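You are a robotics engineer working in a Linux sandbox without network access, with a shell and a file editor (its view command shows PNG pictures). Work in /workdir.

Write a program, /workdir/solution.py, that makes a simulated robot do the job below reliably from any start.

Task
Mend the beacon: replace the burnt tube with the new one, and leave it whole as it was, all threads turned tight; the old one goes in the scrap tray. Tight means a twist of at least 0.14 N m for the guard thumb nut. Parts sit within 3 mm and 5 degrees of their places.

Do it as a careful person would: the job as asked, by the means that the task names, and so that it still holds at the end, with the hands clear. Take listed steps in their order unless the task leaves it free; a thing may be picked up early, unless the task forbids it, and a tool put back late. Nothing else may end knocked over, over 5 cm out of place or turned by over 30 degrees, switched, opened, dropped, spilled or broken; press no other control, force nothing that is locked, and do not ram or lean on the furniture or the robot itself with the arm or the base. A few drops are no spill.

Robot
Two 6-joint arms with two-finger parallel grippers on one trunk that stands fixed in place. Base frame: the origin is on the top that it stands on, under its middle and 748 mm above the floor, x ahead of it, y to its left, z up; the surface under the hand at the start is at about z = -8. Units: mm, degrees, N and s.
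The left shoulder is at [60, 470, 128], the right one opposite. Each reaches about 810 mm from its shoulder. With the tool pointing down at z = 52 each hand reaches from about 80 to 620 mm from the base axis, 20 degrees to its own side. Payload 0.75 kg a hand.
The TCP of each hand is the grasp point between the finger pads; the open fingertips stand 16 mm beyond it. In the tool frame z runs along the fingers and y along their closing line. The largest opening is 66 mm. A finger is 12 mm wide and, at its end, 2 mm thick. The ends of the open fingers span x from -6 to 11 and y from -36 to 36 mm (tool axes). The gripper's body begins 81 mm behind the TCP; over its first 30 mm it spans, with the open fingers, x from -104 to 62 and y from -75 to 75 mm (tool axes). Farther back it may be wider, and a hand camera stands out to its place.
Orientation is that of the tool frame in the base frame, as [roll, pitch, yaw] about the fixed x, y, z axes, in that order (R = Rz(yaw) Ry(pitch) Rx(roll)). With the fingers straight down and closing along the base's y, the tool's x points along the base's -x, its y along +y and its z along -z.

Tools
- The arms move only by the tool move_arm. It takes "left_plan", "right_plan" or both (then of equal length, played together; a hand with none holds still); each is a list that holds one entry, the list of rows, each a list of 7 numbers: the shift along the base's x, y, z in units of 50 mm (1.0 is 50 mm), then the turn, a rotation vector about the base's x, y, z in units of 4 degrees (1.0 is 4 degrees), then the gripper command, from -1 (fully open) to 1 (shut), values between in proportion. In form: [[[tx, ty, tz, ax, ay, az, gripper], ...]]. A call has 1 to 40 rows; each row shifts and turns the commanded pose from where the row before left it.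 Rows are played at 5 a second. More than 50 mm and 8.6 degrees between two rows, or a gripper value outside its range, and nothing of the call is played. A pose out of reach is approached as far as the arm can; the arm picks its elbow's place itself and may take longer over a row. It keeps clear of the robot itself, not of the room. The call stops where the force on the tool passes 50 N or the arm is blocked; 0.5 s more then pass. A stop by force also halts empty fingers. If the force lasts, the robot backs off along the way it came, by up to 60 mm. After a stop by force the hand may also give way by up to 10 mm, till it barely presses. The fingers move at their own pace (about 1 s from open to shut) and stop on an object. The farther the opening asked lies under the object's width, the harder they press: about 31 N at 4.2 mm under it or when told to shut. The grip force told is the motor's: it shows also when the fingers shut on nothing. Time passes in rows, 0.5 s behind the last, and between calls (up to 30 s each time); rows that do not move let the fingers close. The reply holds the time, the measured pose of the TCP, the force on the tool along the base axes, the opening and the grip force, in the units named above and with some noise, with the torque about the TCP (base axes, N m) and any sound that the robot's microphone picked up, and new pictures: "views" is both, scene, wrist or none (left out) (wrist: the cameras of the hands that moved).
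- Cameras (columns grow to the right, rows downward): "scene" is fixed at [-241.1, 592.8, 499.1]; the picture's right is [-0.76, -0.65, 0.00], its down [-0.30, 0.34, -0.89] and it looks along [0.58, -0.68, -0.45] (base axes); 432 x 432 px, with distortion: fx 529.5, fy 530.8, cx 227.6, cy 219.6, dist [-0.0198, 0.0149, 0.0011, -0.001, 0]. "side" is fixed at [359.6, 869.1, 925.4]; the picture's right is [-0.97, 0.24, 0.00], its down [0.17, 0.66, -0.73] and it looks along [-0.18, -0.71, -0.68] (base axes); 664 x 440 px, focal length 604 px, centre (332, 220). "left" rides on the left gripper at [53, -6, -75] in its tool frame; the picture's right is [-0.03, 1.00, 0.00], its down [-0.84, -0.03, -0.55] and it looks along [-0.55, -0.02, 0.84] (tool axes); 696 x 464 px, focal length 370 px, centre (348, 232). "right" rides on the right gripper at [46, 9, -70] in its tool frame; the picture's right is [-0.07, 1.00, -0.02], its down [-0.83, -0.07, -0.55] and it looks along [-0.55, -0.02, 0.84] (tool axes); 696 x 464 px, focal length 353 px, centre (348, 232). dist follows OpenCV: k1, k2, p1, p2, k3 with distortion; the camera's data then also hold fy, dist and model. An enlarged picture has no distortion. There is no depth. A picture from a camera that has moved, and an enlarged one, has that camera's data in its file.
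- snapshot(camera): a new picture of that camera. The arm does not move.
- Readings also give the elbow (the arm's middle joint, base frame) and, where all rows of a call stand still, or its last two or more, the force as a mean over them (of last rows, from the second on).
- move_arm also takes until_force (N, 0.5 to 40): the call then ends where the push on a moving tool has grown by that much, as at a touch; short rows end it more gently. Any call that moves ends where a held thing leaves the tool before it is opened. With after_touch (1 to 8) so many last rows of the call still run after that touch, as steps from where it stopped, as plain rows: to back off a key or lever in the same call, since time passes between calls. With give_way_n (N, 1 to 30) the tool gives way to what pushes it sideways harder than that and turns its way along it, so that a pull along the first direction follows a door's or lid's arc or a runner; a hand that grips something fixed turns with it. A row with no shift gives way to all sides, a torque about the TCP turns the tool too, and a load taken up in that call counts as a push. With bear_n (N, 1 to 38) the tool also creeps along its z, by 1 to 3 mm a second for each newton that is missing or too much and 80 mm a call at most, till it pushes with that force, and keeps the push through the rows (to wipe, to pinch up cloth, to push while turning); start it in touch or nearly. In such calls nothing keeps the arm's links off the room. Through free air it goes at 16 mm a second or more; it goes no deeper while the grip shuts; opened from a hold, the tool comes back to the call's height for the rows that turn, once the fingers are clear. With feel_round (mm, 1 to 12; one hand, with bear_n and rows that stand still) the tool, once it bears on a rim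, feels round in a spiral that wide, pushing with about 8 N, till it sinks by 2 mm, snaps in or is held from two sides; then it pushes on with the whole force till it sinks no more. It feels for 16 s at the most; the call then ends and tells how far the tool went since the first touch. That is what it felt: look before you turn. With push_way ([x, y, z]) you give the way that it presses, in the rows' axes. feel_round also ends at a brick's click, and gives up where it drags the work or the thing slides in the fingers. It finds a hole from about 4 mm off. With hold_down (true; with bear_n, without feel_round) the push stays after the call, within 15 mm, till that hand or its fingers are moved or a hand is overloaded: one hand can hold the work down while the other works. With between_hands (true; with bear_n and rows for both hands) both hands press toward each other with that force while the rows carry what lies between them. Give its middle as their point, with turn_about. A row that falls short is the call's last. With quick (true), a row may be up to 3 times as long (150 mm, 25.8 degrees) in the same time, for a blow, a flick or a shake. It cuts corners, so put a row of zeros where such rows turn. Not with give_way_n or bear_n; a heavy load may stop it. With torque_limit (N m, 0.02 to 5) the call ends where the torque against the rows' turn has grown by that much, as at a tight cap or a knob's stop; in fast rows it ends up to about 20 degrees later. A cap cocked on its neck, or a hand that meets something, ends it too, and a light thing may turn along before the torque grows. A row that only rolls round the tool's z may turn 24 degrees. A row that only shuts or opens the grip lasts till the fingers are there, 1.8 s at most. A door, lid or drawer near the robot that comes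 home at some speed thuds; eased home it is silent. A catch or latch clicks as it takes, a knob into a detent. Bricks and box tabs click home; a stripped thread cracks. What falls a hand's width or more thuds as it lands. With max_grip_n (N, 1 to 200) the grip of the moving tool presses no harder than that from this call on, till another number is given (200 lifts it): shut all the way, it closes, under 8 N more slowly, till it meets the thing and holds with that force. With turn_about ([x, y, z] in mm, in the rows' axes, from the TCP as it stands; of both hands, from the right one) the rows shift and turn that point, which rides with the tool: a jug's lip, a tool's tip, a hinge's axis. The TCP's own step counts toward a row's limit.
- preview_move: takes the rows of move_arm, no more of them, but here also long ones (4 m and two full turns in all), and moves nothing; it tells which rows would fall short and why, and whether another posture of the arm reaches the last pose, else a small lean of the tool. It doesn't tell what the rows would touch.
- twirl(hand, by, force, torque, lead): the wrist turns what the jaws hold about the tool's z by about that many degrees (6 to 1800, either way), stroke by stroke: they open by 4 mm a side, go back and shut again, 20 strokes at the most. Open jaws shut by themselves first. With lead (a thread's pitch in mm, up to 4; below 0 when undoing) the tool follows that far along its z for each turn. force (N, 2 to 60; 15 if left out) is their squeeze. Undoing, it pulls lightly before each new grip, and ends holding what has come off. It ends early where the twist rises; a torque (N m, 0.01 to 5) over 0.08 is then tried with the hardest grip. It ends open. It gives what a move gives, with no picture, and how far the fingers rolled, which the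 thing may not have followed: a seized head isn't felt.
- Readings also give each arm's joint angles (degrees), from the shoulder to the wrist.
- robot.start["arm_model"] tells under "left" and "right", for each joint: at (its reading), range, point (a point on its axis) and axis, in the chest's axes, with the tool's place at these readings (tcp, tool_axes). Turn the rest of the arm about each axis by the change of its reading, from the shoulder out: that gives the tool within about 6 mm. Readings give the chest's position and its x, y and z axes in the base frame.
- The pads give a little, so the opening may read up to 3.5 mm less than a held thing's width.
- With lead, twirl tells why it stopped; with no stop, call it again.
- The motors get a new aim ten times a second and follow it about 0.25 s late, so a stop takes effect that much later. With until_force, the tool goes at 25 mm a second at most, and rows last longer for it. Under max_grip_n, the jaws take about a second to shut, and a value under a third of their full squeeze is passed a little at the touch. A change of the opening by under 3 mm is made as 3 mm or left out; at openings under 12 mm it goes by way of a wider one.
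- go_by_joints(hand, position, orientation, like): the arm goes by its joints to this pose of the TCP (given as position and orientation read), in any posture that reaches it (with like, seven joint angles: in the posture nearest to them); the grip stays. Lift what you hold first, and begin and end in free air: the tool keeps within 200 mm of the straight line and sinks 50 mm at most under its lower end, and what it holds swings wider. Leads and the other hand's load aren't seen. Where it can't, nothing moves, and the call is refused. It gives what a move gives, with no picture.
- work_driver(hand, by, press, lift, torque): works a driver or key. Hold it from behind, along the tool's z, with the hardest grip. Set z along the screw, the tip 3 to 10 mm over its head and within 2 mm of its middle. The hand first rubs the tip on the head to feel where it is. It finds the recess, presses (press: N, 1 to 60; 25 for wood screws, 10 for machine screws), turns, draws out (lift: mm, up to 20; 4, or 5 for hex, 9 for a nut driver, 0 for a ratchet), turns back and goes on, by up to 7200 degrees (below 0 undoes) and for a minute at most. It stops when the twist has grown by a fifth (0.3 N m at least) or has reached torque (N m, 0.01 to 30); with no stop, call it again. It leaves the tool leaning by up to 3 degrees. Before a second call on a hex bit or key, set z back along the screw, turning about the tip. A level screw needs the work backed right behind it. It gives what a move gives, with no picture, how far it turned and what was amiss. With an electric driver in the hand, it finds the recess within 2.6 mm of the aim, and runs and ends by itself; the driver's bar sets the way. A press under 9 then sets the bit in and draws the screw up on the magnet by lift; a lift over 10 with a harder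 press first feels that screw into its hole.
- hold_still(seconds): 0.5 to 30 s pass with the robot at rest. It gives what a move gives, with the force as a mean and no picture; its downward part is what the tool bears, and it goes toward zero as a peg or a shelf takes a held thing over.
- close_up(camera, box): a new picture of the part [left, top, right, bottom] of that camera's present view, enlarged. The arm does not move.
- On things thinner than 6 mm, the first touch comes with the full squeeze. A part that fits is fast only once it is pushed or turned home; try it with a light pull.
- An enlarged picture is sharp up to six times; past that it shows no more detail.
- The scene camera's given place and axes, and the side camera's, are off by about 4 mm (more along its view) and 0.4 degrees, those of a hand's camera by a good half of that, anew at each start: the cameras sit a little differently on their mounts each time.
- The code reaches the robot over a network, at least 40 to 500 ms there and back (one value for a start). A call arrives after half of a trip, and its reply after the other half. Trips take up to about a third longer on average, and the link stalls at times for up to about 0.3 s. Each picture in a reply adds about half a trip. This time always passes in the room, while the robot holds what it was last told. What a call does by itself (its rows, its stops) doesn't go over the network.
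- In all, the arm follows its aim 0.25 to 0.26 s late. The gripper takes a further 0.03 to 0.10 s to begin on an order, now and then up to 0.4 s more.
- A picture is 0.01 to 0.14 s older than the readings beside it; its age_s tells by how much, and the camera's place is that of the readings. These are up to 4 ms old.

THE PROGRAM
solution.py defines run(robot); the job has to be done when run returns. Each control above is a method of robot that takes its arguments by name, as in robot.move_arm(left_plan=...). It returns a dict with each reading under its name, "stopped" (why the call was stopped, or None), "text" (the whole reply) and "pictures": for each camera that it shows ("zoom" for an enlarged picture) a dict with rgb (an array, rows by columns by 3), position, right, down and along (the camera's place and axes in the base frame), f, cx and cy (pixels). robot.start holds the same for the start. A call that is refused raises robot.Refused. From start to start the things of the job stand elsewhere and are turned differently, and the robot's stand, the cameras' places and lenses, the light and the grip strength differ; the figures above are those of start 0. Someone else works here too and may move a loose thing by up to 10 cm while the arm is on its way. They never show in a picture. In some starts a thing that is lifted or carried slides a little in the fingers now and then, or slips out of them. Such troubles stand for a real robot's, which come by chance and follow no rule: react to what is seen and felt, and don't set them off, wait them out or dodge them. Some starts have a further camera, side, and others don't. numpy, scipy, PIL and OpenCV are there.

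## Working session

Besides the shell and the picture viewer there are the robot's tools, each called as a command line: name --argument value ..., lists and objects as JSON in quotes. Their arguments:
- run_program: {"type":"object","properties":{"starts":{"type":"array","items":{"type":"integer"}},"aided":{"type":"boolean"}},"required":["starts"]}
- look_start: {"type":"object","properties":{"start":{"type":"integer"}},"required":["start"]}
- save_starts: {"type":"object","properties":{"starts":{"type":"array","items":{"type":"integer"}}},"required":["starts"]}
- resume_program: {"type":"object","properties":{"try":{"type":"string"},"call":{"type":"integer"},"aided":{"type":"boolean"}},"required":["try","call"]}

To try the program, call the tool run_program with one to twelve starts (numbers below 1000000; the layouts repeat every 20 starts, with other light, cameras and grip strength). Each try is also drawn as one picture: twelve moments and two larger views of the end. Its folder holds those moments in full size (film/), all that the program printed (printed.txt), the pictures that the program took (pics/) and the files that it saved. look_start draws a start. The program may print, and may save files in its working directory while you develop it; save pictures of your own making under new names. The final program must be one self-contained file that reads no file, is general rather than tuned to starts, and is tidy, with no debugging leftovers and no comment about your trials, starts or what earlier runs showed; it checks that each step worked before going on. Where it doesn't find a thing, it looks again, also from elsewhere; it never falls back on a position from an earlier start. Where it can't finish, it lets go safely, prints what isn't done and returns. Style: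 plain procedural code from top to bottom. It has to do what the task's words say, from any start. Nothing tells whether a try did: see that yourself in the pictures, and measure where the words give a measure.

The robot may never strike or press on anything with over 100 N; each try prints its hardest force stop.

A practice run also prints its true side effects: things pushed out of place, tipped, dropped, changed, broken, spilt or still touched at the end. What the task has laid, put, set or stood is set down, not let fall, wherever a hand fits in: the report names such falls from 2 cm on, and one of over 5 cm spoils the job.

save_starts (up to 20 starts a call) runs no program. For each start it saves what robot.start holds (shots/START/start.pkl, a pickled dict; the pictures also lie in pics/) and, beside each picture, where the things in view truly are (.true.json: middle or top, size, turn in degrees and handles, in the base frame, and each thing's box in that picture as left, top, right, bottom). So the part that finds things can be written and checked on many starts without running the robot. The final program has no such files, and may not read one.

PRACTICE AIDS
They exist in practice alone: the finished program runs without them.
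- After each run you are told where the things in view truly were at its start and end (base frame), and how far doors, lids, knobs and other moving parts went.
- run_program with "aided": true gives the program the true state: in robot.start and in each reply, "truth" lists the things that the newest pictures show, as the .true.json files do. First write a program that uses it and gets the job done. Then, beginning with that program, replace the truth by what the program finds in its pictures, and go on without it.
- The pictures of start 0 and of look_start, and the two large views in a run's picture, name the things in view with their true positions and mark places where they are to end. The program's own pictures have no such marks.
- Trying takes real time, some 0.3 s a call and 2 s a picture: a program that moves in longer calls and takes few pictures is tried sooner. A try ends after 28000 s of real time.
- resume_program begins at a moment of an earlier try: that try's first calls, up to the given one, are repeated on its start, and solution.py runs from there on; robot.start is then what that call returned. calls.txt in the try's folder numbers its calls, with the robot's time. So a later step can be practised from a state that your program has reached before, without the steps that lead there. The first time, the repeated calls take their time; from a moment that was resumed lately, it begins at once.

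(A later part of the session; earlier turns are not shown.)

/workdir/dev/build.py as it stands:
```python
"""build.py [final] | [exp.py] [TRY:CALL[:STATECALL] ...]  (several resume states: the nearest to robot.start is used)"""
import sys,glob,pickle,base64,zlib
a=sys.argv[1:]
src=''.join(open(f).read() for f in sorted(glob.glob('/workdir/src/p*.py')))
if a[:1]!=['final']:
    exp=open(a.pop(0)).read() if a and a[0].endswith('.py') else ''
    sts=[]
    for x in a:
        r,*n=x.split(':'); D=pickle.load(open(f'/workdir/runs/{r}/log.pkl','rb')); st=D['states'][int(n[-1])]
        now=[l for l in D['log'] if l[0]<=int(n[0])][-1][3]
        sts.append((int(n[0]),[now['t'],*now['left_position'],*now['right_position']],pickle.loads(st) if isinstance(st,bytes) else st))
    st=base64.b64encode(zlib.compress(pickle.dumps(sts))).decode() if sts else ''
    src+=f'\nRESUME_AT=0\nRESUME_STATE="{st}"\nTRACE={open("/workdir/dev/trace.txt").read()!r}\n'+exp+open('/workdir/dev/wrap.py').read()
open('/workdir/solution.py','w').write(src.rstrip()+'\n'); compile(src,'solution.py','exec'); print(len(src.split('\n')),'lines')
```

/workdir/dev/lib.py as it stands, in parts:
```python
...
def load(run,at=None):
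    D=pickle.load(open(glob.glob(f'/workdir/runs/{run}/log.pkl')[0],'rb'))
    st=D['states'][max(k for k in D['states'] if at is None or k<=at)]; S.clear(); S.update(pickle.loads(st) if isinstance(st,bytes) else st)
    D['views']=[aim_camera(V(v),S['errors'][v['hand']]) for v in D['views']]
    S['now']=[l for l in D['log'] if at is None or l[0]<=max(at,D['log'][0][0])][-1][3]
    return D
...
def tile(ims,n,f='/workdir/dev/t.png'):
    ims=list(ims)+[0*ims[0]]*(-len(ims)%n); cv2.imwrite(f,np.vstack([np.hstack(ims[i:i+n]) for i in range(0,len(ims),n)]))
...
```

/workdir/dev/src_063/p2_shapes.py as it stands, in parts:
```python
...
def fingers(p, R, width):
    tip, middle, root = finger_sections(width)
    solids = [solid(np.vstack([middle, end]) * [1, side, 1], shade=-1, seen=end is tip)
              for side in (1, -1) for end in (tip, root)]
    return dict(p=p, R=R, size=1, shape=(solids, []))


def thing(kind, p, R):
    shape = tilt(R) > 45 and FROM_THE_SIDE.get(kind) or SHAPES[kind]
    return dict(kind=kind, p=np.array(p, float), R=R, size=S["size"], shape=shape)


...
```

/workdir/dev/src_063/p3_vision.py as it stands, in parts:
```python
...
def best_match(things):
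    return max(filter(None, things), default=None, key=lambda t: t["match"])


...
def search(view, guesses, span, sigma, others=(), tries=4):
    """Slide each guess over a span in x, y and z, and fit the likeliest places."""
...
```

resume_program --try "063_start221" --call 377 --aided true

```text
start 221: the program ran to its end; ended at 687 s after 6 calls; force stops 0; side effects: beacon guard is still touched; beacon nut is still touched; picture: runs/064_start221/film.png
truly, at the start (base frame, mm): beacon base middle [228.0, -30.0, 27.0], turned -59.0 degrees; new tube middle [270.0, 100.0, 14.0], turned -37.0 degrees; amber dome middle [228.0, -30.0, 69.0], turned -59.0 degrees; wire guard middle [228.0, -30.0, 82.0], turned -59.0 degrees; guard thumb nut middle [199.0, 20.0, 46.0], turned -59.0 degrees; guard thumb nut middle [258.0, -80.0, 46.0], turned -59.0 degrees; scrap top [277.0, -273.0, 3.0], turned -95.0 degrees; leaflet middle [478.0, 108.0, 141.0], turned -92.0 degrees; scrap tray middle [277.0, -273.0, 16.0], turned -95.0 degrees; alarm clock middle [495.0, -515.0, 72.0], turned -116.0 degrees; spare tube holder middle [266.0, 338.0, 9.0], turned -55.0 degrees
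truly, at the end (base frame, mm): beacon base middle [227.0, -31.0, 27.0], turned -59.0 degrees; new tube middle [0.0, -168.0, 29.0], turned -7.0 degrees; amber dome middle [228.0, -31.0, 69.0], turned -59.0 degrees; wire guard middle [228.0, -31.0, 99.0], turned -60.0 degrees; guard thumb nut middle [198.0, 20.0, 68.0], turned -110.0 degrees; guard thumb nut middle [158.0, -112.0, 6.0], turned 26.0 degrees; scrap top [277.0, -273.0, 3.0], turned -95.0 degrees; leaflet middle [478.0, 108.0, 141.0], turned -92.0 degrees; scrap tray middle [277.0, -273.0, 16.0], turned -95.0 degrees; spare tube holder middle [266.0, 338.0, 9.0], turned -55.0 degrees; fuse bin middle [444.0, 512.0, 64.0], turned -108.0 degrees
: [54.0, 144.0]}
{'name': 'guard thumb nut', 'centre': [198.0, 20.0, 68.0], 'size': [20.0, 20.0, 13.0], 'yaw': -110.0, 'tilt': 1, 'foot_top_z': [61.0, 75.0]}
{'name': 'guard thumb nut', 'centre': [158.0, -112.0, 6.0], 'size': [20.0, 20.0, 13.0], 'yaw': 26.0, 'tilt': 0, 'foot_top_z': [-1.0, 12.0]}
{'name': 'scrap', 'top': [277.0, -273.0, 3.0], 'size': [127.0, 110.0], 'yaw': -95.0}
{'name': 'leaflet', 'centre': [478.0, 108.0, 141.0], 'size': [449.0, 206.0, 283.0], 'yaw': -92.0, 'tilt': 0, 'foot_top_z': [-1.0, 283.0]}
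{'name': 'scrap tray', 'centre': [277.0, -273.0, 16.0], 'size': [133.0, 116.0, 33.0], 'yaw': -95.0, 'tilt': 0, 'foot_top_z': [-1.0, 32.0]}
{'name': 'spare tube holder', 'centre': [266.0, 338.0, 9.0], 'size': [75.0, 75.0, 19.0], 'yaw': -55.0, 'tilt': 0, 'foot_top_z': [-1.0, 18.0]}
{'name': 'fuse bin', 'centre': [444.0, 512.0, 64.0], 'size': [153.0, 235.0, 129.0], 'yaw': -108.0, 'tilt': 0, 'foot_top_z': [-1.0, 128.0], 'handles': [[336.0, 548.0, 66.0]]}
scene {'name': 'wire guard', 'centre': [228.0, -31.0, 99.0], 'size': [138.0, 74.0, 90.0], 'yaw': -60.0, 'tilt': 0, 'foot_top_z': [54.0, 144.0]}
scene {'name': 'guard thumb nut', 'centre': [198.0, 20.0, 68.0], 'size': [20.0, 20.0, 13.0], 'yaw': -110.0, 'tilt': 1, 'foot_top_z': [61.0, 75.0]}
scene {'name': 'guard thumb nut', 'centre': [158.0, -112.0, 6.0], 'size': [20.0, 20.0, 13.0], 'yaw': 26.0, 'tilt': 0, 'foot_top_z': [-1.0, 12.0]}
scene 199.60543794598942 259.019785466415 27.439514985336288
side {'name': 'wire guard', 'centre': [228.0, -31.0, 99.0], 'size': [138.0, 74.0, 90.0], 'yaw': -60.0, 'tilt': 0, 'foot_top_z': [54.0, 144.0]}
side {'name': 'guard thumb nut', 'centre': [198.0, 20.0, 68.0], 'size': [20.0, 20.0, 13.0], 'yaw': -110.0, 'tilt': 1, 'foot_top_z': [61.0, 75.0]}
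side {'name': 'guard thumb nut', 'centre': [158.0, -112.0, 6.0], 'size': [20.0, 20.0, 13.0], 'yaw': 26.0, 'tilt': 0, 'foot_top_z': [-1.0, 12.0]}
side 293.55212938568405 238.72994737711477 46.44256869812028
left {'name': 'wire guard', 'centre': [228.0, -31.0, 99.0], 'size': [138.0, 74.0, 90.0], 'yaw': -60.0, 'tilt': 0, 'foot_top_z': [54.0, 144.0]}
left {'name': 'guard thumb nut', 'centre': [198.0, 20.0, 68.0], 'size': [20.0, 20.0, 13.0], 'yaw': -110.0, 'tilt': 1, 'foot_top_z': [61.0, 75.0]}
left {'name': 'guard thumb nut', 'centre': [158.0, -112.0, 6.0], 'size': [20.0, 20.0, 13.0], 'yaw': 26.0, 'tilt': 0, 'foot_top_z': [-1.0, 12.0]}
left -173.124176427438 -150.38006190523868 110.46029851754743
-283 is not a number from 0 to 696
```

```bash
cd /workdir && python dev/build.py final; head -c 900 runs/064_start221/printed.txt; ls runs/064_start221/pics | tail; python - <<'E'
exec(open('/workdir/dev/lib.py').read())
fs=sorted(glob.glob('runs/064_start221/pics/*zoom*.png'))
print(fs)
tile([cv2.resize((255*(cv2.imread(f)/255.)**0.6).astype(np.uint8),(700,700)) for f in fs],2)
E
sed -n 40,100p src/p2_shapes.py
```

```text
2250 lines
{'right_position': [199.2, 11.5, 75.9], 'right_orientation': [-175.9, 2.7, 117.8], 'right_ft_force': [1.2, 1.1, -4.8], 'right_ft_torque': [0.1, 0.02, -0.01], 'right_width': 20.0, 'right_grasp_force': 19.0, 'right_joint angles': [73.5, 35.9, 0.0, 65.8, 1.1, 83.0, 135.6], 'right_elbow': [124.1, -255.0, 336.1]}
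{'name': 'beacon base', 'centre': [227.0, -31.0, 27.0], 'size': [154.0, 98.0, 55.0], 'yaw': -59.0, 'tilt': 0, 'foot_top_z': [-1.0, 54.0]}
{'name': 'new tube', 'centre': [0.0, -168.0, 29.0], 'size': [38.0, 38.0, 60.0], 'yaw': -7.0, 'tilt': 0, 'foot_top_z': [-1.0, 59.0]}
{'name': 'amber dome', 'centre': [228.0, -31.0, 69.0], 'size': [61.0, 61.0, 72.0], 'yaw': -59.0, 'tilt': 0, 'foot_top_z': [33.0, 105.0]}
{'name': 'wire guard', 'centre': [228.0, -31.0, 99.0], 'size': [138.0, 74.0, 90.0], 'yaw': -60.0, 'tilt': 0, 'foot_top_z': [54.0, 144.0]}
{'name': 'guard thumb nut', 'centre': [198.0,422_scene.json
422_scene.png
423_zoom.json
423_zoom.png
424_side.json
424_side.png
425_zoom.json
425_zoom.png
426_left.json
426_left.png
['runs/064_start221/pics/423_zoom.png', 'runs/064_start221/pics/425_zoom.png']
    """A block with round corners, given by how far its side steps in at each height."""
    corners = box((r - x, x - r), (r - y, y - r), (0,))
    return solid([c + point for c in corners for inset, z in profile
                  for point in hoop(r - inset, z, count=16) if (point * c > -1).all()], step=2.5)


COVERS = ("ring", "lens", "dome", "guard")  # from the tube outwards
STUDS = (60, -60)
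GUARD_RIM = circle(38.95, 2.4)
GUARD_TABS = outline([[71.7, 10.7, 2.4], [-71.7, 10.7, 2.4], [-71.7, -10.7, 2.4], [71.7, -10.7, 2.4]], 2)
ARROW = outline([[0, -39.6, 0], [-4.6, -45.9, 0], [4.6, -45.9, 0]], 1, 1)
SHAPES = {
    "base": ([slab(79.7, 50.6, 5.8, [(4.75, 0), (1.4, -1.4), (0, -4.75), (0.1, -26.2), (1, -28.3)])]
             + [lathe([(2.9, 4.9), (2.9, 20.4), (1.9, 21.7)], x, shade=1) for x in STUDS]
             + [lathe([(7.7, 0), (7.7, 4.9)], x, shade=-1) for x in STUDS],
             [circle(34.4, 3.85, shade=-1), ARROW]),
    "tube": ([lathe([(19.85, 0), (19.85, 3.1)]),
              lathe([(11.85, 3.1), (11.85, 18.2), (11.05, 19)]),
              lathe([(5, 19), (9.5, 26), (9.5, 47), (3, 50)], seen=False)],
             [circle(11.45, 18.6)]),
    "ring": ([lathe([(19.6, 0), (20.15, 11.35), (12.25, 15)])], [circle(20.15, 11.35), circle(12.25, 15)]),
    "lens": ([lathe([(22.7, 0), (23.15, 5), (23.15, 56.5), (20.6, 60.15)])], []),
    "dome": ([lathe([(32.9, 4.6), (32.9, 4.7)]),
              lathe([(27.15, 4.7), (27.15, 62.6), (23.2, 70), (8, 74.5)])], []),
    "guard": ([lathe([(11.35, 76.4), (11.35, 91.4), (10.35, 92.4)]),
               lathe([(35, 3), (35, 70), (20, 80)], seen=False, opaque=False),
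               lathe([(38.95, 0), (38.95, 2.4)], seen=False),
               solid(box((-71.7, 71.7), (-10.7, 10.7), (0, 2.4)), seen=False)],
              [GUARD_RIM[abs(GUARD_RIM[:, 1]) > 9.3], GUARD_TABS[abs(GUARD_TABS[:, 0]) > 38],
               circle(28.3, 2.4), circle(10.95, 92)] + [circle(3.4, 2.4, x) for x in STUDS]),
    "nut": ([lathe([(10.35, 2.5), (10.35, 13.3)], step=1)], [circle(10.35, 13.3), circle(3.2, 13.3)]),
    "tray": ([solid(box((-75, 75), (-59, 59), (0, 39)))], []),
}
FROM_THE_SIDE = {  # what shows of a part that lies
    "guard": ([*SHAPES["guard"][0][:2], lathe([(38.95, 0), (38.95, 2.4)], step=2.5, opaque=False)]
              + [solid(box((39 * x, 71.7 * x), (-10.7, 10.7), (0, 2.4)), step=2.5, opaque=False) for x in (1, -1)]
              + [solid(np.vstack([hoop(1.2, z, count=12) + bar for z in (2.4, 62)]), step=3, opaque=False)
                 for bar in box((-24, 24), (-24, 24), (0,))], []),
    "ring": (SHAPES["ring"][0], SHAPES["ring"][1] + [circle(19.6, 0), circle(12.25, 0)]),
    "nut": ([lathe([(8.8, 4), (10.35, 4.9), (10.35, 12.65), (9.65, 13.3)], step=1),
             lathe([(7.55, 0), (7.55, 4)], step=1)], [circle(7.55, 0), circle(2.65, 0), circle(3, 13.3)]),
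}
BLOCK = SHAPES["base"][0][0]
BASE_HEIGHT = 34
SEAT = {"tube": 0, "ring": 3.1, "lens": 0, "dome": 0, "guard": 5, "nut": 7.2}  # over the base's top
NOTHING = dict(p=np.zeros(3), R=np.eye(3), size=1, shape=([], []))
HAND_POINTS = np.vstack([  # the rail, the two camera brackets and the wrist
    box((-19, 0, 19), np.linspace(-76, 76, 11), (-75,)),
    box((42, 62), (-15, 0, 15), (-72, -95)),
    box((-104, -80, -55), (-25, 0, 25), (-100, -125, -150)),
    box((-32, 32), (-38, 0, 38), (-120, -160, -200, -235))])
CAMERA = np.array([50, 0, -73])  # about where a hand's camera is, tool frame


def finger_sections(width):
    """The corners of one finger at its tip, its middle and its root."""
    sections = (box((-1.7, 8.35), (0, 1.66), (16,)), box((-17.5, 17.7), (4.2, 21.3), (-30,)),
                box((-29, 29), (5, 28), (-40, -60)))
    return [corners + [0, width / 2 + 0.25, 0] for corners in sections]
```

View /workdir/dev/t.png

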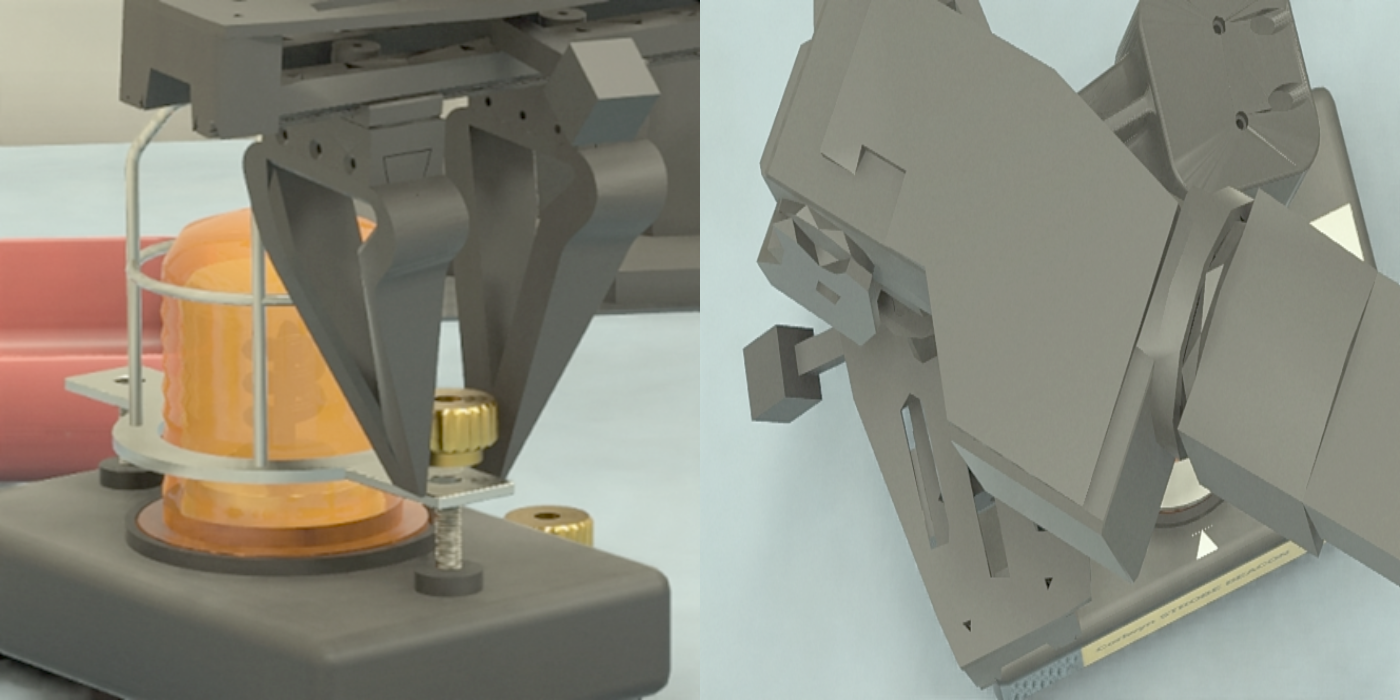

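```bash
cd /workdir && cat dev/lib.py | head -60; cat runs/063_start221/pics/420_right.json; grep -n "^def " src/p1*.py src/p3*.py src/p4*.py
```

```text
import glob,pickle,sys,time,json
exec(''.join(open(f).read() for f in sorted(glob.glob('/workdir/src/p*.py'))))
np.set_printoptions(precision=2,suppress=True,linewidth=200)
class V(dict):
    def __missing__(s,k):
        if k=='rgb': return cv2.imdecode(s['png'],1)
        if k=='image': s[k]=cv2.GaussianBlur(s['rgb'].astype(np.float32),(0,0),.8); return s[k]
        raise KeyError(k)
def load(run,at=None):
    D=pickle.load(open(glob.glob(f'/workdir/runs/{run}/log.pkl')[0],'rb'))
    st=D['states'][max(k for k in D['states'] if at is None or k<=at)]; S.clear(); S.update(pickle.loads(st) if isinstance(st,bytes) else st)
    D['views']=[aim_camera(V(v),S['errors'][v['hand']]) for v in D['views']]
    S['now']=[l for l in D['log'] if at is None or l[0]<=max(at,D['log'][0][0])][-1][3]
    return D
def draw(v,Es,k=2,cols=((0,255,0),(255,0,255),(0,255,255))*9):
    im=cv2.resize(v['rgb'],None,fx=k,fy=k,interpolation=cv2.INTER_CUBIC if k>1 else cv2.INTER_AREA)
    for E,col in zip(Es,cols):
        for u in (E if E.shape[1]==2 else project(v,E[:,:3])):
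            if abs(u).max()<5000: cv2.circle(im,tuple(np.round(((u+.5)*k-.5)*16).astype(int)),12 if k>1 else 6,col,-1,cv2.LINE_AA,4)
    return im[:,:,::-1].copy()
def label(im,s): cv2.putText(im,s,(3,14),0,.45,(0,0,0),3); cv2.putText(im,s,(3,14),0,.45,(0,255,255),1); return im
def tile(ims,n,f='/workdir/dev/t.png'):
    ims=list(ims)+[0*ims[0]]*(-len(ims)%n); cv2.imwrite(f,np.vstack([np.hstack(ims[i:i+n]) for i in range(0,len(ims),n)]))
def plot(series,size=(300,300),title=''):
    im=np.full((size[1],size[0],3),255,np.uint8); A=np.vstack([s for s in series if len(s)]); lo,hi=A.min(0),A.max(0); hi=hi+1e-6
    f=lambda p:np.c_[10+(p[:,0]-lo[0])/(hi[0]-lo[0])*(size[0]-20),size[1]-10-(p[:,1]-lo[1])/(hi[1]-lo[1])*(size[1]-40)].astype(np.int32)
    z=f(np.zeros((1,2)))[0]; cv2.line(im,(int(z[0]),0),(int(z[0]),size[1]),(200,200,200)); cv2.line(im,(0,int(z[1])),(size[0],int(z[1])),(200,200,200))
    rg=np.random.RandomState(1)
    for s in series:
        c=tuple(int(x) for x in rg.randint(0,200,3))
        if len(s):
            cv2.polylines(im,[f(s)],False,c,1,cv2.LINE_AA)
            for p in f(s): cv2.circle(im,tuple(int(x) for x in p),2,c,-1)
    cv2.putText(im,title+' x %.1f..%.1f y %.1f..%.1f'%(lo[0],hi[0],lo[1],hi[1]),(3,14),0,.4,(0,0,0)); return im
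{"position": [180.8, 68.3, 146.7], "right": [0.8571, 0.5087, -0.0822], "down": [0.4652, -0.6952, 0.548], "along": [0.2216, -0.5079, -0.8324], "f": 388.1, "cx": 348.0, "cy": 232.0, "age_s": 0.026}src/p1_arm.py:23:def norm(v):
src/p1_arm.py:27:def unit(v):
src/p1_arm.py:31:def turn(vector):
src/p1_arm.py:35:def turn_vector(R):
src/p1_arm.py:39:def yawed(angle):
src/p1_arm.py:43:def heading(v):
src/p1_arm.py:47:def tilt(R):
src/p1_arm.py:51:def wrap(angle):
src/p1_arm.py:55:def leaning(angle, towards):
src/p1_arm.py:60:def down(yaw, lean=0):
src/p1_arm.py:80:def chain(hand, q):
src/p1_arm.py:94:def solve(hand, p, R):
src/p1_arm.py:106:def read_pose(hand):
src/p1_arm.py:111:def droop(hand, q):
src/p1_arm.py:117:def sag(hand, q):
src/p1_arm.py:123:def corrected(hand, read, errors):
src/p1_arm.py:133:def pose(hand):
src/p1_arm.py:137:def joints(hand):
src/p1_arm.py:141:def joints_for(hand, p, R):
src/p1_arm.py:147:def overreach(hand, p, R):
src/p1_arm.py:153:def strain(hand, p, R):
src/p1_arm.py:161:def opening(hand):
src/p1_arm.py:165:def call(control, **arguments):
src/p1_arm.py:172:def row(hand, shift=(0, 0, 0), rotation=(0, 0, 0), width=None):
src/p1_arm.py:177:def lead_of(hand):
src/p1_arm.py:183:def aim_with(hand, lead):
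src/p1_arm.py:188:def mend_aim(hand, lead):
src/p1_arm.py:195:def play(hand, rows, **options):
src/p1_arm.py:212:def collided(stopped):
src/p1_arm.py:216:def grip(hand, width, force=200):
src/p1_arm.py:221:def plan_rows(hand, goal, step, push=0):
src/p1_arm.py:246:def move(hand, p, R, step=30):
src/p1_arm.py:259:def working_point(hand):
src/p1_arm.py:264:def miss(hand, p, R):
src/p1_arm.py:269:def by_wrist(hand, p, R, most=2, way=UP):
src/p1_arm.py:279:def settle(hand, p, R, within=0.6, tries=6):
src/p1_arm.py:289:def lower(hand, p, R, step=5, way=-UP):
src/p1_arm.py:304:def press(hand, p, R, force, step=6):
src/p1_arm.py:313:def ease(hand):
src/p1_arm.py:321:def rise(hand, by, step=30):
src/p3_vision.py:4:def aim_camera(view, errors):
src/p3_vision.py:13:def look(hand):
src/p3_vision.py:24:def project(view, points):
src/p3_vision.py:29:def at_height(view, pixel, z):
src/p3_vision.py:34:def in_view(view, pixels):
src/p3_vision.py:38:def sample(image, pixels):
src/p3_vision.py:47:def hues(view):
src/p3_vision.py:54:def bare_table(view):
src/p3_vision.py:65:def plain(view):
src/p3_vision.py:70:def redness(view):
src/p3_vision.py:75:def blobs(mask, least):
src/p3_vision.py:84:def hidden(t, points, camera, margin):
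src/p3_vision.py:98:def edges(view, t, others=()):
src/p3_vision.py:118:def shown(view, t, others=()):
src/p3_vision.py:124:def edge_pixels(view, E):
src/p3_vision.py:130:def gain_for(t):
src/p3_vision.py:135:def match_edges(view, E, reach, gain=1):
src/p3_vision.py:155:def robust_step(J, misses, weights, spread, x, sigma):
src/p3_vision.py:165:def moved(t, x):
src/p3_vision.py:169:def fit(views, t, sigma, others=(), reaches=(6, 4, 3, 2, 2)):
src/p3_vision.py:188:def best_match(things):
src/p3_vision.py:192:def edge_field(view, gain=1):
src/p3_vision.py:202:def search(view, guesses, span, sigma, others=(), tries=4):
src/p3_vision.py:223:def spun(t, angles):
src/p3_vision.py:227:def raised(t, by):
src/p4_table.py:10:def table_height():
src/p4_table.py:14:def cells(points):
src/p4_table.py:19:def body(t):
src/p4_table.py:23:def footprint(points):
src/p4_table.py:29:def distance_from(mask):
src/p4_table.py:33:def slope_leaflet(heights, table):
src/p4_table.py:48:def carve(views):
src/p4_table.py:68:def height_map(but=()):
src/p4_table.py:82:def hand_points(p, R, width):
src/p4_table.py:89:def crowding(heights, p, R, width):
src/p4_table.py:100:def hardship(hand, heights, p, R, width=66):
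src/p4_table.py:104:def facing(target, R, distance, aside=0):
src/p4_table.py:109:def survey(shift=0):
src/p4_table.py:130:def whole_beacon(p, R):
src/p4_table.py:134:def sight_beacon(views):
src/p4_table.py:155:def calibrate(sightings):
src/p4_table.py:196:def close_sightings(hand, count):
src/p4_table.py:221:def take_bearings():
```

```bash
cd /workdir && sed -n 1,22p src/p1_arm.py; sed -n 64,79p src/p1_arm.py; sed -n 105,325p src/p1_arm.py; sed -n 1,24p src/p3_vision.py; sed -n 165,230p src/p3_vision.py; cat dev/build.py
```

```text
"""Mend the beacon: take it apart, change the tube and put it together again.

Lengths are in mm, angles in degrees. A pose is a point p and a rotation R.
Things are measured by fitting their outlines to the hand cameras' pictures.
"""
import cv2
import numpy as np
from scipy import ndimage
from scipy.spatial import ConvexHull
from scipy.spatial.transform import Rotation

S = {}  # what is known: readings, calibration, where the things are
HANDS = ("left", "right")
UP = np.array([0.0, 0.0, 1.0])


class Slipped(Exception):
    """A part is not between the fingers any more."""


# ---------------------------------------------------------------- geometry


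# -------------------------------------------------------------------- arms

SHOULDER = {"left": np.array([60.0, 470, 128]), "right": np.array([60.0, -470, 128])}
UPPER_ARM, FOREARM, WRIST_TO_TCP = 305.9, 300.0, 199.75
JOINT_LOW = {"left": [-150, -20, 26, -130, 20, -167],
             "right": [-150, -3, 26, -130, 20, -167]}  # a wall stands behind the right arm
JOINT_HIGH = [150, 77, 158, 130, 120, 167]
PLAY = np.outer([-1, 1], [0.25, 0.55, 0.38, 0.12, 0.12, 0.25])  # leads that overcome friction
SAG = np.array([0, 2.2, 1.7, 1.7, 1.7, 0]) / 1000  # degrees per mm of lever
STIFFNESS = np.array([1.4, 3.9, 3.8, 0.87, 1.5, 0.45])  # N m per degree
MOST_PUSH = 4.9  # a motor that aims farther beyond its joint counts as blocked
DROOP = np.array([0, 0, 0, 0.55, 0.2, 0])
TIP = np.array([3.3, 0, 16])  # midway between the fingertips, tool frame



def read_pose(hand):
    R = Rotation.from_euler("xyz", S["now"][hand + "_orientation"], degrees=True)
    return np.array(S["now"][hand + "_position"], float), R.as_matrix()


def droop(hand, q):
    """How far the hand's weight bends the wrist beyond what its motors read."""
    _, R, axes, _ = chain(hand, q)
    return DROOP * (axes[:, 1] * R[0, 2] - axes[:, 0] * R[1, 2])


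def sag(hand, q):
    """How far the motors have to aim beyond q to bear the arm's weight."""
    p, _, axes, pivots = chain(hand, q)
    return SAG * np.cross(axes, p - pivots)[:, 2]


def corrected(hand, read, errors):
    """The true pose for a read one.

    errors: six joint offsets, the arm's shift, the camera's shift and its turn.
    """
    q = solve(hand, *read)
    p, R = chain(hand, q + errors[:6] + droop(hand, q))[:2]
    return p + errors[6:9], R


def pose(hand):
    return corrected(hand, read_pose(hand), S["errors"][hand])


def joints(hand):
    return solve(hand, *read_pose(hand))


def joints_for(hand, p, R):
    errors = S["errors"][hand]
    q = solve(hand, p - errors[6:9], R) - errors[:6]
    return q - droop(hand, q)


def overreach(hand, p, R):
    """The vector by which a pose is too far from the shoulder."""
    wrist = p - R[:, 2] * WRIST_TO_TCP - SHOULDER[hand]
    return unit(wrist) * max(0, norm(wrist) - 597)


def strain(hand, p, R):
    """How far a pose lies outside the arm's easy reach; 0 inside it."""
    q = joints_for(hand, p, R)
    arm = np.linspace(SHOULDER[hand], p - R[:, 2] * WRIST_TO_TCP, 25)
    by_mast = max(0, 78 - norm(arm[:, :2] - [-10, 0]).min())
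    return abs(q - np.clip(q, JOINT_LOW[hand], JOINT_HIGH)).sum() + norm(overreach(hand, p, R)) + by_mast


def opening(hand):
    return S["now"][hand + "_width"]


def call(control, **arguments):
    reply = getattr(S["robot"], control)(**arguments)
    S["now"] = {**S["now"], **reply}
    S["heard"] += str(reply.get("heard", ""))
    return reply


def row(hand, shift=(0, 0, 0), rotation=(0, 0, 0), width=None):
    width = S["width"][hand] if width is None else width
    return np.r_[np.divide(shift, 50), np.divide(rotation, 4), np.clip(1 - width / 33, -1, 1)].tolist()


def lead_of(hand):
    """How far each motor aims beyond what bears the arm's weight."""
    q = joints(hand)
    return wrap(solve(hand, *S["aim"][hand]) - q - sag(hand, q))


def aim_with(hand, lead):
    q = joints(hand)
    return chain(hand, q + sag(hand, q) + lead)[:2]


def mend_aim(hand, lead):
    """With nothing in the way a motor leads by no more than its friction; the rest is an error of tracking."""
    bounds = S["play"][hand]
    drift = bounds.mean(0) - np.clip(bounds.mean(0), -0.25, 0.25)
    S["aim"][hand], S["play"][hand] = aim_with(hand, np.clip(lead, *bounds) - drift), bounds - drift


def play(hand, rows, **options):
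    """Play rows and keep track of the motors' aim; tell why the rows were stopped, if they were."""
    for i in range(0, len(rows), 40):
        reply = call("move_arm", **{hand + "_plan": [rows[i:i + 40]]}, **options)
        p, R = S["aim"][hand]
        for played in np.array(rows[i:i + 40]):
            p, R = p + 50 * played[:3], turn(4 * played[3:6]) @ R
        stopped = reply["stopped"] or "out of reach" * ("out of reach" in reply["text"])
        S["aim"][hand] = p, R
        for arm in HANDS if reply["stopped"] else [hand] * bool(stopped):  # its motors now aim at where it is
            mend_aim(arm, S["play"][arm].mean(0))
        watch_hold(hand)
        if stopped:
            return stopped
    return ""


def collided(stopped):
    return bool(stopped) and "left the tool" not in stopped and "out of reach" not in stopped


def grip(hand, width, force=200):
    S["width"][hand] = min(width, 66)
    play(hand, [row(hand)] * 2, max_grip_n=force)


def plan_rows(hand, goal, step, push=0):
    """Rows that lead straight to the joint angles goal, and the lead against friction at their end.

    push: how much farther the motors are to aim in order to bear on something.
    """
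    start, bounds = joints(hand), S["play"][hand]
    first, last = chain(hand, start)[0], chain(hand, goal)[0]
    excess = lead_of(hand)
    pushed = excess - np.clip(excess, *bounds)
    span = max(norm(last - first), norm(chain(hand, goal + push)[0] - chain(hand, start + pushed)[0]))
    count = int(span / step) + 1
    while True:
        rows, (p, R), q, lead = [], S["aim"][hand], start, excess - pushed
        for share in np.arange(1, count + 1) / count:
            next_q = solve(hand, first + (last - first) * share, chain(hand, start + (goal - start) * share)[1])
            q, lead = next_q, np.clip(lead + 12 * (wrap(next_q - q) + push), *bounds)
            aim = chain(hand, q + sag(hand, q) + lead + pushed + (push - pushed) * share)
            rows.append(row(hand, aim[0] - p, turn_vector(aim[1] @ R.T)))
            p, R = aim[:2]
        sizes = np.maximum(norm(np.array(rows)[:, :3]) / 0.98, norm(np.array(rows)[:, 3:6]) / 2.1)
        if sizes.max() < 1 or count > 200:
            return rows + [row(hand)] * int(sizes[-1] > 0.3), lead
        count = max(count + 1, int(count * np.median(sizes)))


def move(hand, p, R, step=30):
    """One straight move; how it falls short teaches the friction in each joint."""
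    goal = joints_for(hand, p - overreach(hand, p, R), R)
    rows, lead = plan_rows(hand, goal, step)
    stopped = play(hand, rows)
    if not stopped:
        used = S["play"][hand] == lead
        learnt = S["play"][hand] + (used + 0.4 * used[::-1]) * wrap(goal - joints(hand))
        low, high = np.clip(learnt, PLAY - PLAY[1] - 0.5, PLAY + PLAY[1] + 0.5)
        S["play"][hand] = np.array([np.minimum(low, high - 0.05), np.maximum(high, low + 0.05)])
    return stopped


def working_point(hand):
    """The point of the tool frame that has to be exact: the fingertips or the foot of their load."""
    return S["held"][hand]["p"] if hand in S["held"] else TIP


def miss(hand, p, R):
    at, now_R = pose(hand)
    return at - p + (now_R - R) @ working_point(hand)


def by_wrist(hand, p, R, most=2, way=UP):
    """The pose, tipped a little so that the wrist alone makes up for a small sideways miss."""
    (at, now_R), point, wrist = pose(hand), working_point(hand), -UP * WRIST_TO_TCP
    aside = at - p + (now_R - R) @ wrist
    aside -= way * (aside @ way)
    lever = R @ (wrist - point)
    tipped = turn(np.degrees(np.cross(lever, aside * (norm(aside) < most))) / (lever @ lever)) @ R
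    return p + (R - tipped) @ point, tipped


def settle(hand, p, R, within=0.6, tries=6):
    """Move until the hand rests sideways within a tolerance of a pose."""
    for _ in range(tries):
        off = miss(hand, p, R)
        level = abs(off[2]) < max(1.5, 2.5 * within)
        if level and norm(off[:2]) < within and norm(turn_vector(R @ pose(hand)[1].T)) < 1.2:
            return
        move(hand, *by_wrist(hand, p + UP * off[2] * level, R))


def lower(hand, p, R, step=5, way=-UP):
    """Creep along a line to p. Tell how far short the hand stayed on meeting something."""
    short, stalls, free = -miss(hand, p, R) @ way, 0, S["play"][hand]
    while short > 0.6 and stalls < 2:
        stride = min(step, short)
        stopped = move(hand, *by_wrist(hand, p - way * (short - stride), R, 5, way))
        left = -miss(hand, p, R) @ way
        stalls = 2 if collided(stopped) else stalls + 1 if short - left < 0.25 * stride else 0
        if short - left > 0.8 * stride:
            free = S["play"][hand]
        short = left
    S["play"][hand] = free
    return short


def press(hand, p, R, force, step=6):
    """Keep a pose against something while the fingertips bear on it with a force."""
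    goal = joints_for(hand, p, R)
    at, now_R, axes, pivots = chain(hand, goal)
    push = np.cross(axes, at + now_R @ TIP - pivots) @ force / 1000 / STIFFNESS
    push /= max(1, abs(push).max() / MOST_PUSH)
    return play(hand, plan_rows(hand, goal, step, push)[0] + [row(hand)])


def ease(hand):
    """Take back the push that the motors have built up."""
    (p, R), (slack_p, slack_R) = S["aim"][hand], aim_with(hand, S["play"][hand].mean(0))
    shift, rotation = slack_p - p, turn_vector(slack_R @ R.T)
    count = int(norm(shift) / 10 + norm(rotation) / 5) + 1
    play(hand, [row(hand, shift / count, rotation / count)] * count)


def rise(hand, by, step=30):
    p, R = pose(hand)
    move(hand, p + UP * by, R, step)

# ---------------------------------------------------------------- pictures

def aim_camera(view, errors):
    """Give a view the camera's true pose."""
    p, R = corrected(view["hand"], view["read"], errors)
    view["C"] = p + R @ (view["mount"][0] + errors[9:12])
    view["R"] = R @ turn(errors[12:15]) @ view["mount"][1]
    view["fingers"] = dict(view["fingers"], p=p, R=R)
    return view


def look(hand):
    picture = call("snapshot", camera=hand)["pictures"][hand]
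    p, R = read_pose(hand)
    axes = np.array([picture["right"], picture["down"], picture["along"]]).T
    view = dict(hand=hand, read=(p, R), fingers=fingers(p, R, opening(hand)),
                mount=(R.T @ (picture["position"] - p), R.T @ Rotation.from_matrix(axes).as_matrix()),
                image=cv2.GaussianBlur(picture["rgb"].astype(np.float32), (0, 0), 0.8),
                f=picture["f"], centre=np.array([picture["cx"], picture["cy"]]) - 0.5)
    return aim_camera(view, S["errors"][hand])


def project(view, points):
def moved(t, x):
    return dict(t, p=t["p"] + x[:3], R=turn(x[3:6]) @ t["R"])


def fit(views, t, sigma, others=(), reaches=(6, 4, 3, 2, 2)):
    """Shift and turn a thing, by about sigma, onto its edges. "match" is the share found."""
    sigma, x = np.maximum(sigma, 1e-3), np.zeros(6)
    for reach in reaches:
        now, rows = moved(t, x), []
        for view in views:
            E = edges(view, now, [*others, view["fingers"]])
            points, _, normals, misses, weights = match_edges(view, E, reach, gain_for(t))
            seen = (points - view["C"]) @ view["R"]
            slope = np.c_[normals, -(normals * seen[:, :2]).sum(1) / seen[:, 2]]
            slope = slope * view["f"] / seen[:, 2:] @ view["R"].T
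            rows.append(np.c_[slope, np.radians(np.cross(points - now["p"], slope)), misses, weights])
        rows = np.vstack(rows)
        J, misses, weights = rows[:, :6], rows[:, 6], rows[:, 7]
        step = robust_step(J, misses, weights, reach / 2, x, sigma)
        x += step
    return dict(moved(t, x), match=weights @ (abs(misses - J @ step) < 1) / max(len(rows), 40))


def best_match(things):
    return max(filter(None, things), default=None, key=lambda t: t["match"])


def edge_field(view, gain=1):
    """The direction of the edges round each pixel, as a doubled angle."""
    if ("field", gain) not in view:
        gx, gy = cv2.Sobel(view["image"], -1, 1, 0) * gain / 8, cv2.Sobel(view["image"], -1, 0, 1) * gain / 8
        xx, xy, yy = (gx * gx).sum(2), (gx * gy).sum(2), (gy * gy).sum(2)
        field = np.dstack([xx - yy, 2 * xy]) / (xx + yy + 30)[..., None]
        view["field", gain] = cv2.GaussianBlur(field, (0, 0), 1.5)
    return view["field", gain]


def search(view, guesses, span, sigma, others=(), tries=4):
    """Slide each guess over a span in x, y and z, and fit the likeliest places."""
    step = 3 * norm(guesses[0]["p"] - view["C"]) / view["f"]
    ticks = [np.arange(-int(s / step), int(s / step) + 1) * step for s in span]
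    shifts = np.stack(np.meshgrid(*ticks), -1).reshape(-1, 3)
    likely = []
    for t in guesses:
        E = edges(view, t, others)
        E = E[::max(1, len(E) // 90)]
        nx, ny = edge_pixels(view, E)[1].T
        pixels = project(view, E[:, :3] + shifts[:, None])
        agreement = (sample(edge_field(view, gain_for(t)), pixels) * np.c_[nx * nx - ny * ny, 2 * nx * ny]).sum(-1)
        score = (agreement * in_view(view, pixels)).sum(1) / max(len(E), 1)
        for _ in range(tries):
            best = shifts[score.argmax()]
            likely.append((score.max(), dict(t, p=t["p"] + best)))
            score[norm(shifts - best) < 2.5 * step] = -1
    likely.sort(key=lambda pair: -pair[0])
    return best_match(fit([view], t, sigma, others) for _, t in likely[:tries])


def spun(t, angles):
    return [dict(t, R=yawed(angle) @ t["R"]) for angle in angles]


def raised(t, by):
    return dict(t, p=t["p"] + UP * by)

"""build.py [final] | [exp.py] [TRY:CALL[:STATECALL] ...]  (several resume states: the nearest to robot.start is used)"""
import sys,glob,pickle,base64,zlib
a=sys.argv[1:]
src=''.join(open(f).read() for f in sorted(glob.glob('/workdir/src/p*.py')))
if a[:1]!=['final']:
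    exp=open(a.pop(0)).read() if a and a[0].endswith('.py') else ''
    sts=[]
    for x in a:
        r,*n=x.split(':'); D=pickle.load(open(f'/workdir/runs/{r}/log.pkl','rb')); st=D['states'][int(n[-1])]
        now=[l for l in D['log'] if l[0]<=int(n[0])][-1][3]
        sts.append((int(n[0]),[now['t'],*now['left_position'],*now['right_position']],pickle.loads(st) if isinstance(st,bytes) else st))
    st=base64.b64encode(zlib.compress(pickle.dumps(sts))).decode() if sts else ''
    src+=f'\nRESUME_AT=0\nRESUME_STATE="{st}"\nTRACE={open("/workdir/dev/trace.txt").read()!r}\n'+exp+open('/workdir/dev/wrap.py').read()
open('/workdir/solution.py','w').write(src.rstrip()+'\n'); compile(src,'solution.py','exec'); print(len(src.split('\n')),'lines')
```

```bash
cd /workdir && cat > dev/nz.py <<'E'
exec(open('/workdir/dev/lib.py').read())
import os
run='063_start221'
def cam(f):
    j=json.load(open(f[:-3]+'json')); return j,np.array(j['position']),Rotation.from_matrix(np.array([j['right'],j['down'],j['along']]).T).as_matrix()
p0=np.array([199.2,11.5,75.9]); R0=Rotation.from_euler('xyz',[-175.9,2.7,117.8],degrees=True).as_matrix()
j,C,A=cam(f'runs/{run}/pics/420_right.png'); mount=(R0.T@(C-p0),R0.T@A); print(mount[0])
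S.update(size=154/159.4,held={})
ims=[]
for f in sorted(glob.glob(f'runs/{run}/pics/*right.png')):
    n=int(os.path.basename(f)[:3])
    if not 195<n<425: continue
    j,C,A=cam(f); R=A@mount[1].T; p=C-R@mount[0]
    rgb=cv2.imread(f)[:,:,::-1].copy()
    v=dict(hand='right',C=C,R=A,f=j['f'],centre=np.array([j['cx'],j['cy']])-.5,rgb=rgb,image=cv2.GaussianBlur(rgb.astype(np.float32),(0,0),.8),fingers=fingers(p,R,20 if n in(296,300,420,424) else 29))
    fits=[search(v,[thing('nut',p+R@[0,0,h],np.eye(3))],[10,10,0],[3,3,3,0,0,0]) for h in range(6,46,4)]
    t=best_match(fits)
    print(n,'tcp',p,'nut',t['p'],'in tool',R.T@(t['p']-p),'match %.2f'%t['match'])
E
python dev/nz.py
```

```text
[ 55.43   4.93 -74.03]
196 tcp [ 274.9  -114.56  157.99] nut [ 270.4  -111.52  147.95] in tool [-3.43  2.01 10.7 ] match 0.51
201 tcp [256.42 -85.03  78.14] nut [258.28 -82.42  47.66] in tool [ 2.29 -4.77 30.18] match 0.71
207 tcp [257.93 -84.01  60.82] nut [260.35 -84.63  49.4 ] in tool [ 3.07 -2.6  10.97] match 0.61
218 tcp [257.91 -84.27  62.61] nut [258.26 -81.38  46.99] in tool [ 0.36 -2.51 15.69] match 0.63
221 tcp [258.   -83.64  62.67] nut [259.41 -81.54  45.63] in tool [-0.21 -3.21 16.92] match 0.64
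225 tcp [258.87 -83.25  63.19] nut [259.74 -84.85  49.2 ] in tool [ 3.14 -1.87 13.64] match 0.63
229 tcp [258.09 -82.86  63.99] nut [259.66 -81.08  46.26] in tool [ 0.29 -3.44 17.55] match 0.66
233 tcp [257.52 -83.29  64.33] nut [259.65 -81.64  46.93] in tool [ 0.32 -4.01 17.15] match 0.65
237 tcp [256.63 -83.5   64.14] nut [259.53 -81.9   47.23] in tool [ 0.45 -4.76 16.55] match 0.67
241 tcp [258.35 -83.39  64.28] nut [259.7  -81.59  47.55] in tool [-0.04 -3.09 16.59] match 0.67
245 tcp [256.68 -83.49  64.86] nut [259.46 -85.59  52.34] in tool [ 3.54 -3.66 11.96] match 0.62
248 tcp [256.92 -84.77  64.98] nut [259.47 -85.71  52.64] in tool [ 2.34 -3.59 11.9 ] match 0.66
252 tcp [257.2  -84.93  64.93] nut [259.14 -82.28  49.77] in tool [-1.05 -3.72 15.03] match 0.70
256 tcp [256.29 -84.92  64.64] nut [259.27 -82.44  50.04] in tool [-0.75 -4.67 14.34] match 0.66
259 tcp [257.19 -85.37  65.05] nut [259.1  -82.74  50.89] in tool [-1.01 -3.62 14.03] match 0.65
263 tcp [258.02 -86.18  65.36] nut [259.42 -82.35  51.53] in tool [-2.29 -3.28 13.85] match 0.64
268 tcp [256.34 -83.71  65.66] nut [259.07 -82.67  51.38] in tool [ 0.76 -4.31 13.9 ] match 0.70
273 tcp [256.37 -83.48  65.99] nut [259.07 -82.18  51.  ] in tool [ 0.56 -4.35 14.64] match 0.71
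276 tcp [257.89 -83.68  65.74] nut [259.26 -82.78  51.56] in tool [ 0.66 -2.81 13.98] match 0.70
280 tcp [256.63 -83.95  66.34] nut [259.43 -84.6   55.  ] in tool [ 4.04 -1.64 10.85] match 0.62
285 tcp [257.01 -84.54  66.24] nut [259.16 -82.7   51.52] in tool [-0.18 -3.79 14.5 ] match 0.69
296 tcp [257.26 -84.05  81.8 ] nut [260.04 -83.38  71.71] in tool [ 1.93 -3.31  9.76] match 0.61
300 tcp [ 158.7  -116.04   39.35] nut [ 161.35 -113.39   25.69] in tool [-1.87 -3.46 13.61] match 0.77
311 tcp [ 157.69 -117.49   59.47] nut [ 156.07 -121.99   13.67] in tool [ 7.5  -1.95 45.39] match 0.45
314 tcp [185.34  40.23 160.85] nut [185.28  41.48 143.76] in tool [ 1.93  1.67 16.95] match 0.42
319 tcp [198.6   11.71  82.23] nut [195.59   9.01  44.09] in tool [ 0.73 -1.31 38.32] match 0.64
326 tcp [198.86  11.28  57.72] nut [197.64   9.18  44.42] in tool [-0.7  -1.19 13.44] match 0.57
335 tcp [200.81  13.16  63.05] nut [198.2    9.04  45.1 ] in tool [-0.41 -3.48 18.27] match 0.63
338 tcp [200.04  12.01  63.08] nut [196.03  14.06  49.1 ] in tool [ 3.57 -3.11 13.91] match 0.54
343 tcp [198.85  12.08  62.52] nut [195.98  13.15  48.7 ] in tool [ 2.42 -2.07 13.79] match 0.59
346 tcp [198.94  12.76  61.98] nut [196.47   9.15  45.1 ] in tool [-2.07 -2.2  17.17] match 0.57
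349 tcp [198.91  13.54  63.22] nut [196.32   9.58  46.24] in tool [-2.41 -2.45 17.29] match 0.66
356 tcp [200.44  11.13  63.82] nut [196.71  10.11  47.07] in tool [ 0.6  -2.96 16.93] match 0.61
360 tcp [199.38  11.53  60.97] nut [196.49   9.64  46.66] in tool [-0.47 -2.39 14.52] match 0.55
367 tcp [199.16  12.78  64.2 ] nut [196.5    9.82  47.6 ] in tool [-1.53 -2.19 16.86] match 0.62
370 tcp [198.91  12.92  64.16] nut [196.38   9.73  47.98] in tool [-1.79 -2.13 16.46] match 0.62
373 tcp [198.82  13.33  64.74] nut [199.03   8.75  48.14] in tool [-2.99 -1.97 16.84] match 0.63
376 tcp [198.59  11.53  64.78] nut [196.12   9.87  48.27] in tool [-0.16 -1.83 16.67] match 0.60
380 tcp [198.71  13.65  66.64] nut [196.23   9.5   48.53] in tool [-2.65 -2.07 18.43] match 0.61
383 tcp [197.95  13.78  67.4 ] nut [196.34   9.83  49.38] in tool [-2.59 -1.15 18.3 ] match 0.61
388 tcp [198.27  13.91  68.24] nut [196.19  10.08  49.79] in tool [-2.29 -1.7  18.75] match 0.60
392 tcp [198.35  13.38  68.34] nut [196.41   9.72  49.3 ] in tool [-2.04 -1.53 19.32] match 0.62
396 tcp [198.63  13.74  68.4 ] nut [196.59   9.33  49.08] in tool [-2.78 -1.77 19.65] match 0.65
400 tcp [200.1   11.05  63.28] nut [197.02   9.63  50.03] in tool [ 0.05 -2.61 13.42] match 0.61
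404 tcp [199.06   9.61  66.48] nut [198.53   8.7   49.91] in tool [ 0.14  0.35 16.6 ] match 0.64
409 tcp [199.09  13.29  68.37] nut [195.59   9.44  49.87] in tool [-2.29 -3.17 18.81] match 0.64
420 tcp [199.2  11.5  75.9] nut [197.34   8.76  65.52] in tool [-1.07 -2.17 10.62] match 0.65
424 tcp [ 293.26 -148.67   36.87] nut [ 291.39 -151.47   23.44] in tool [-1.19 -2.31 13.6 ] match 0.77
```

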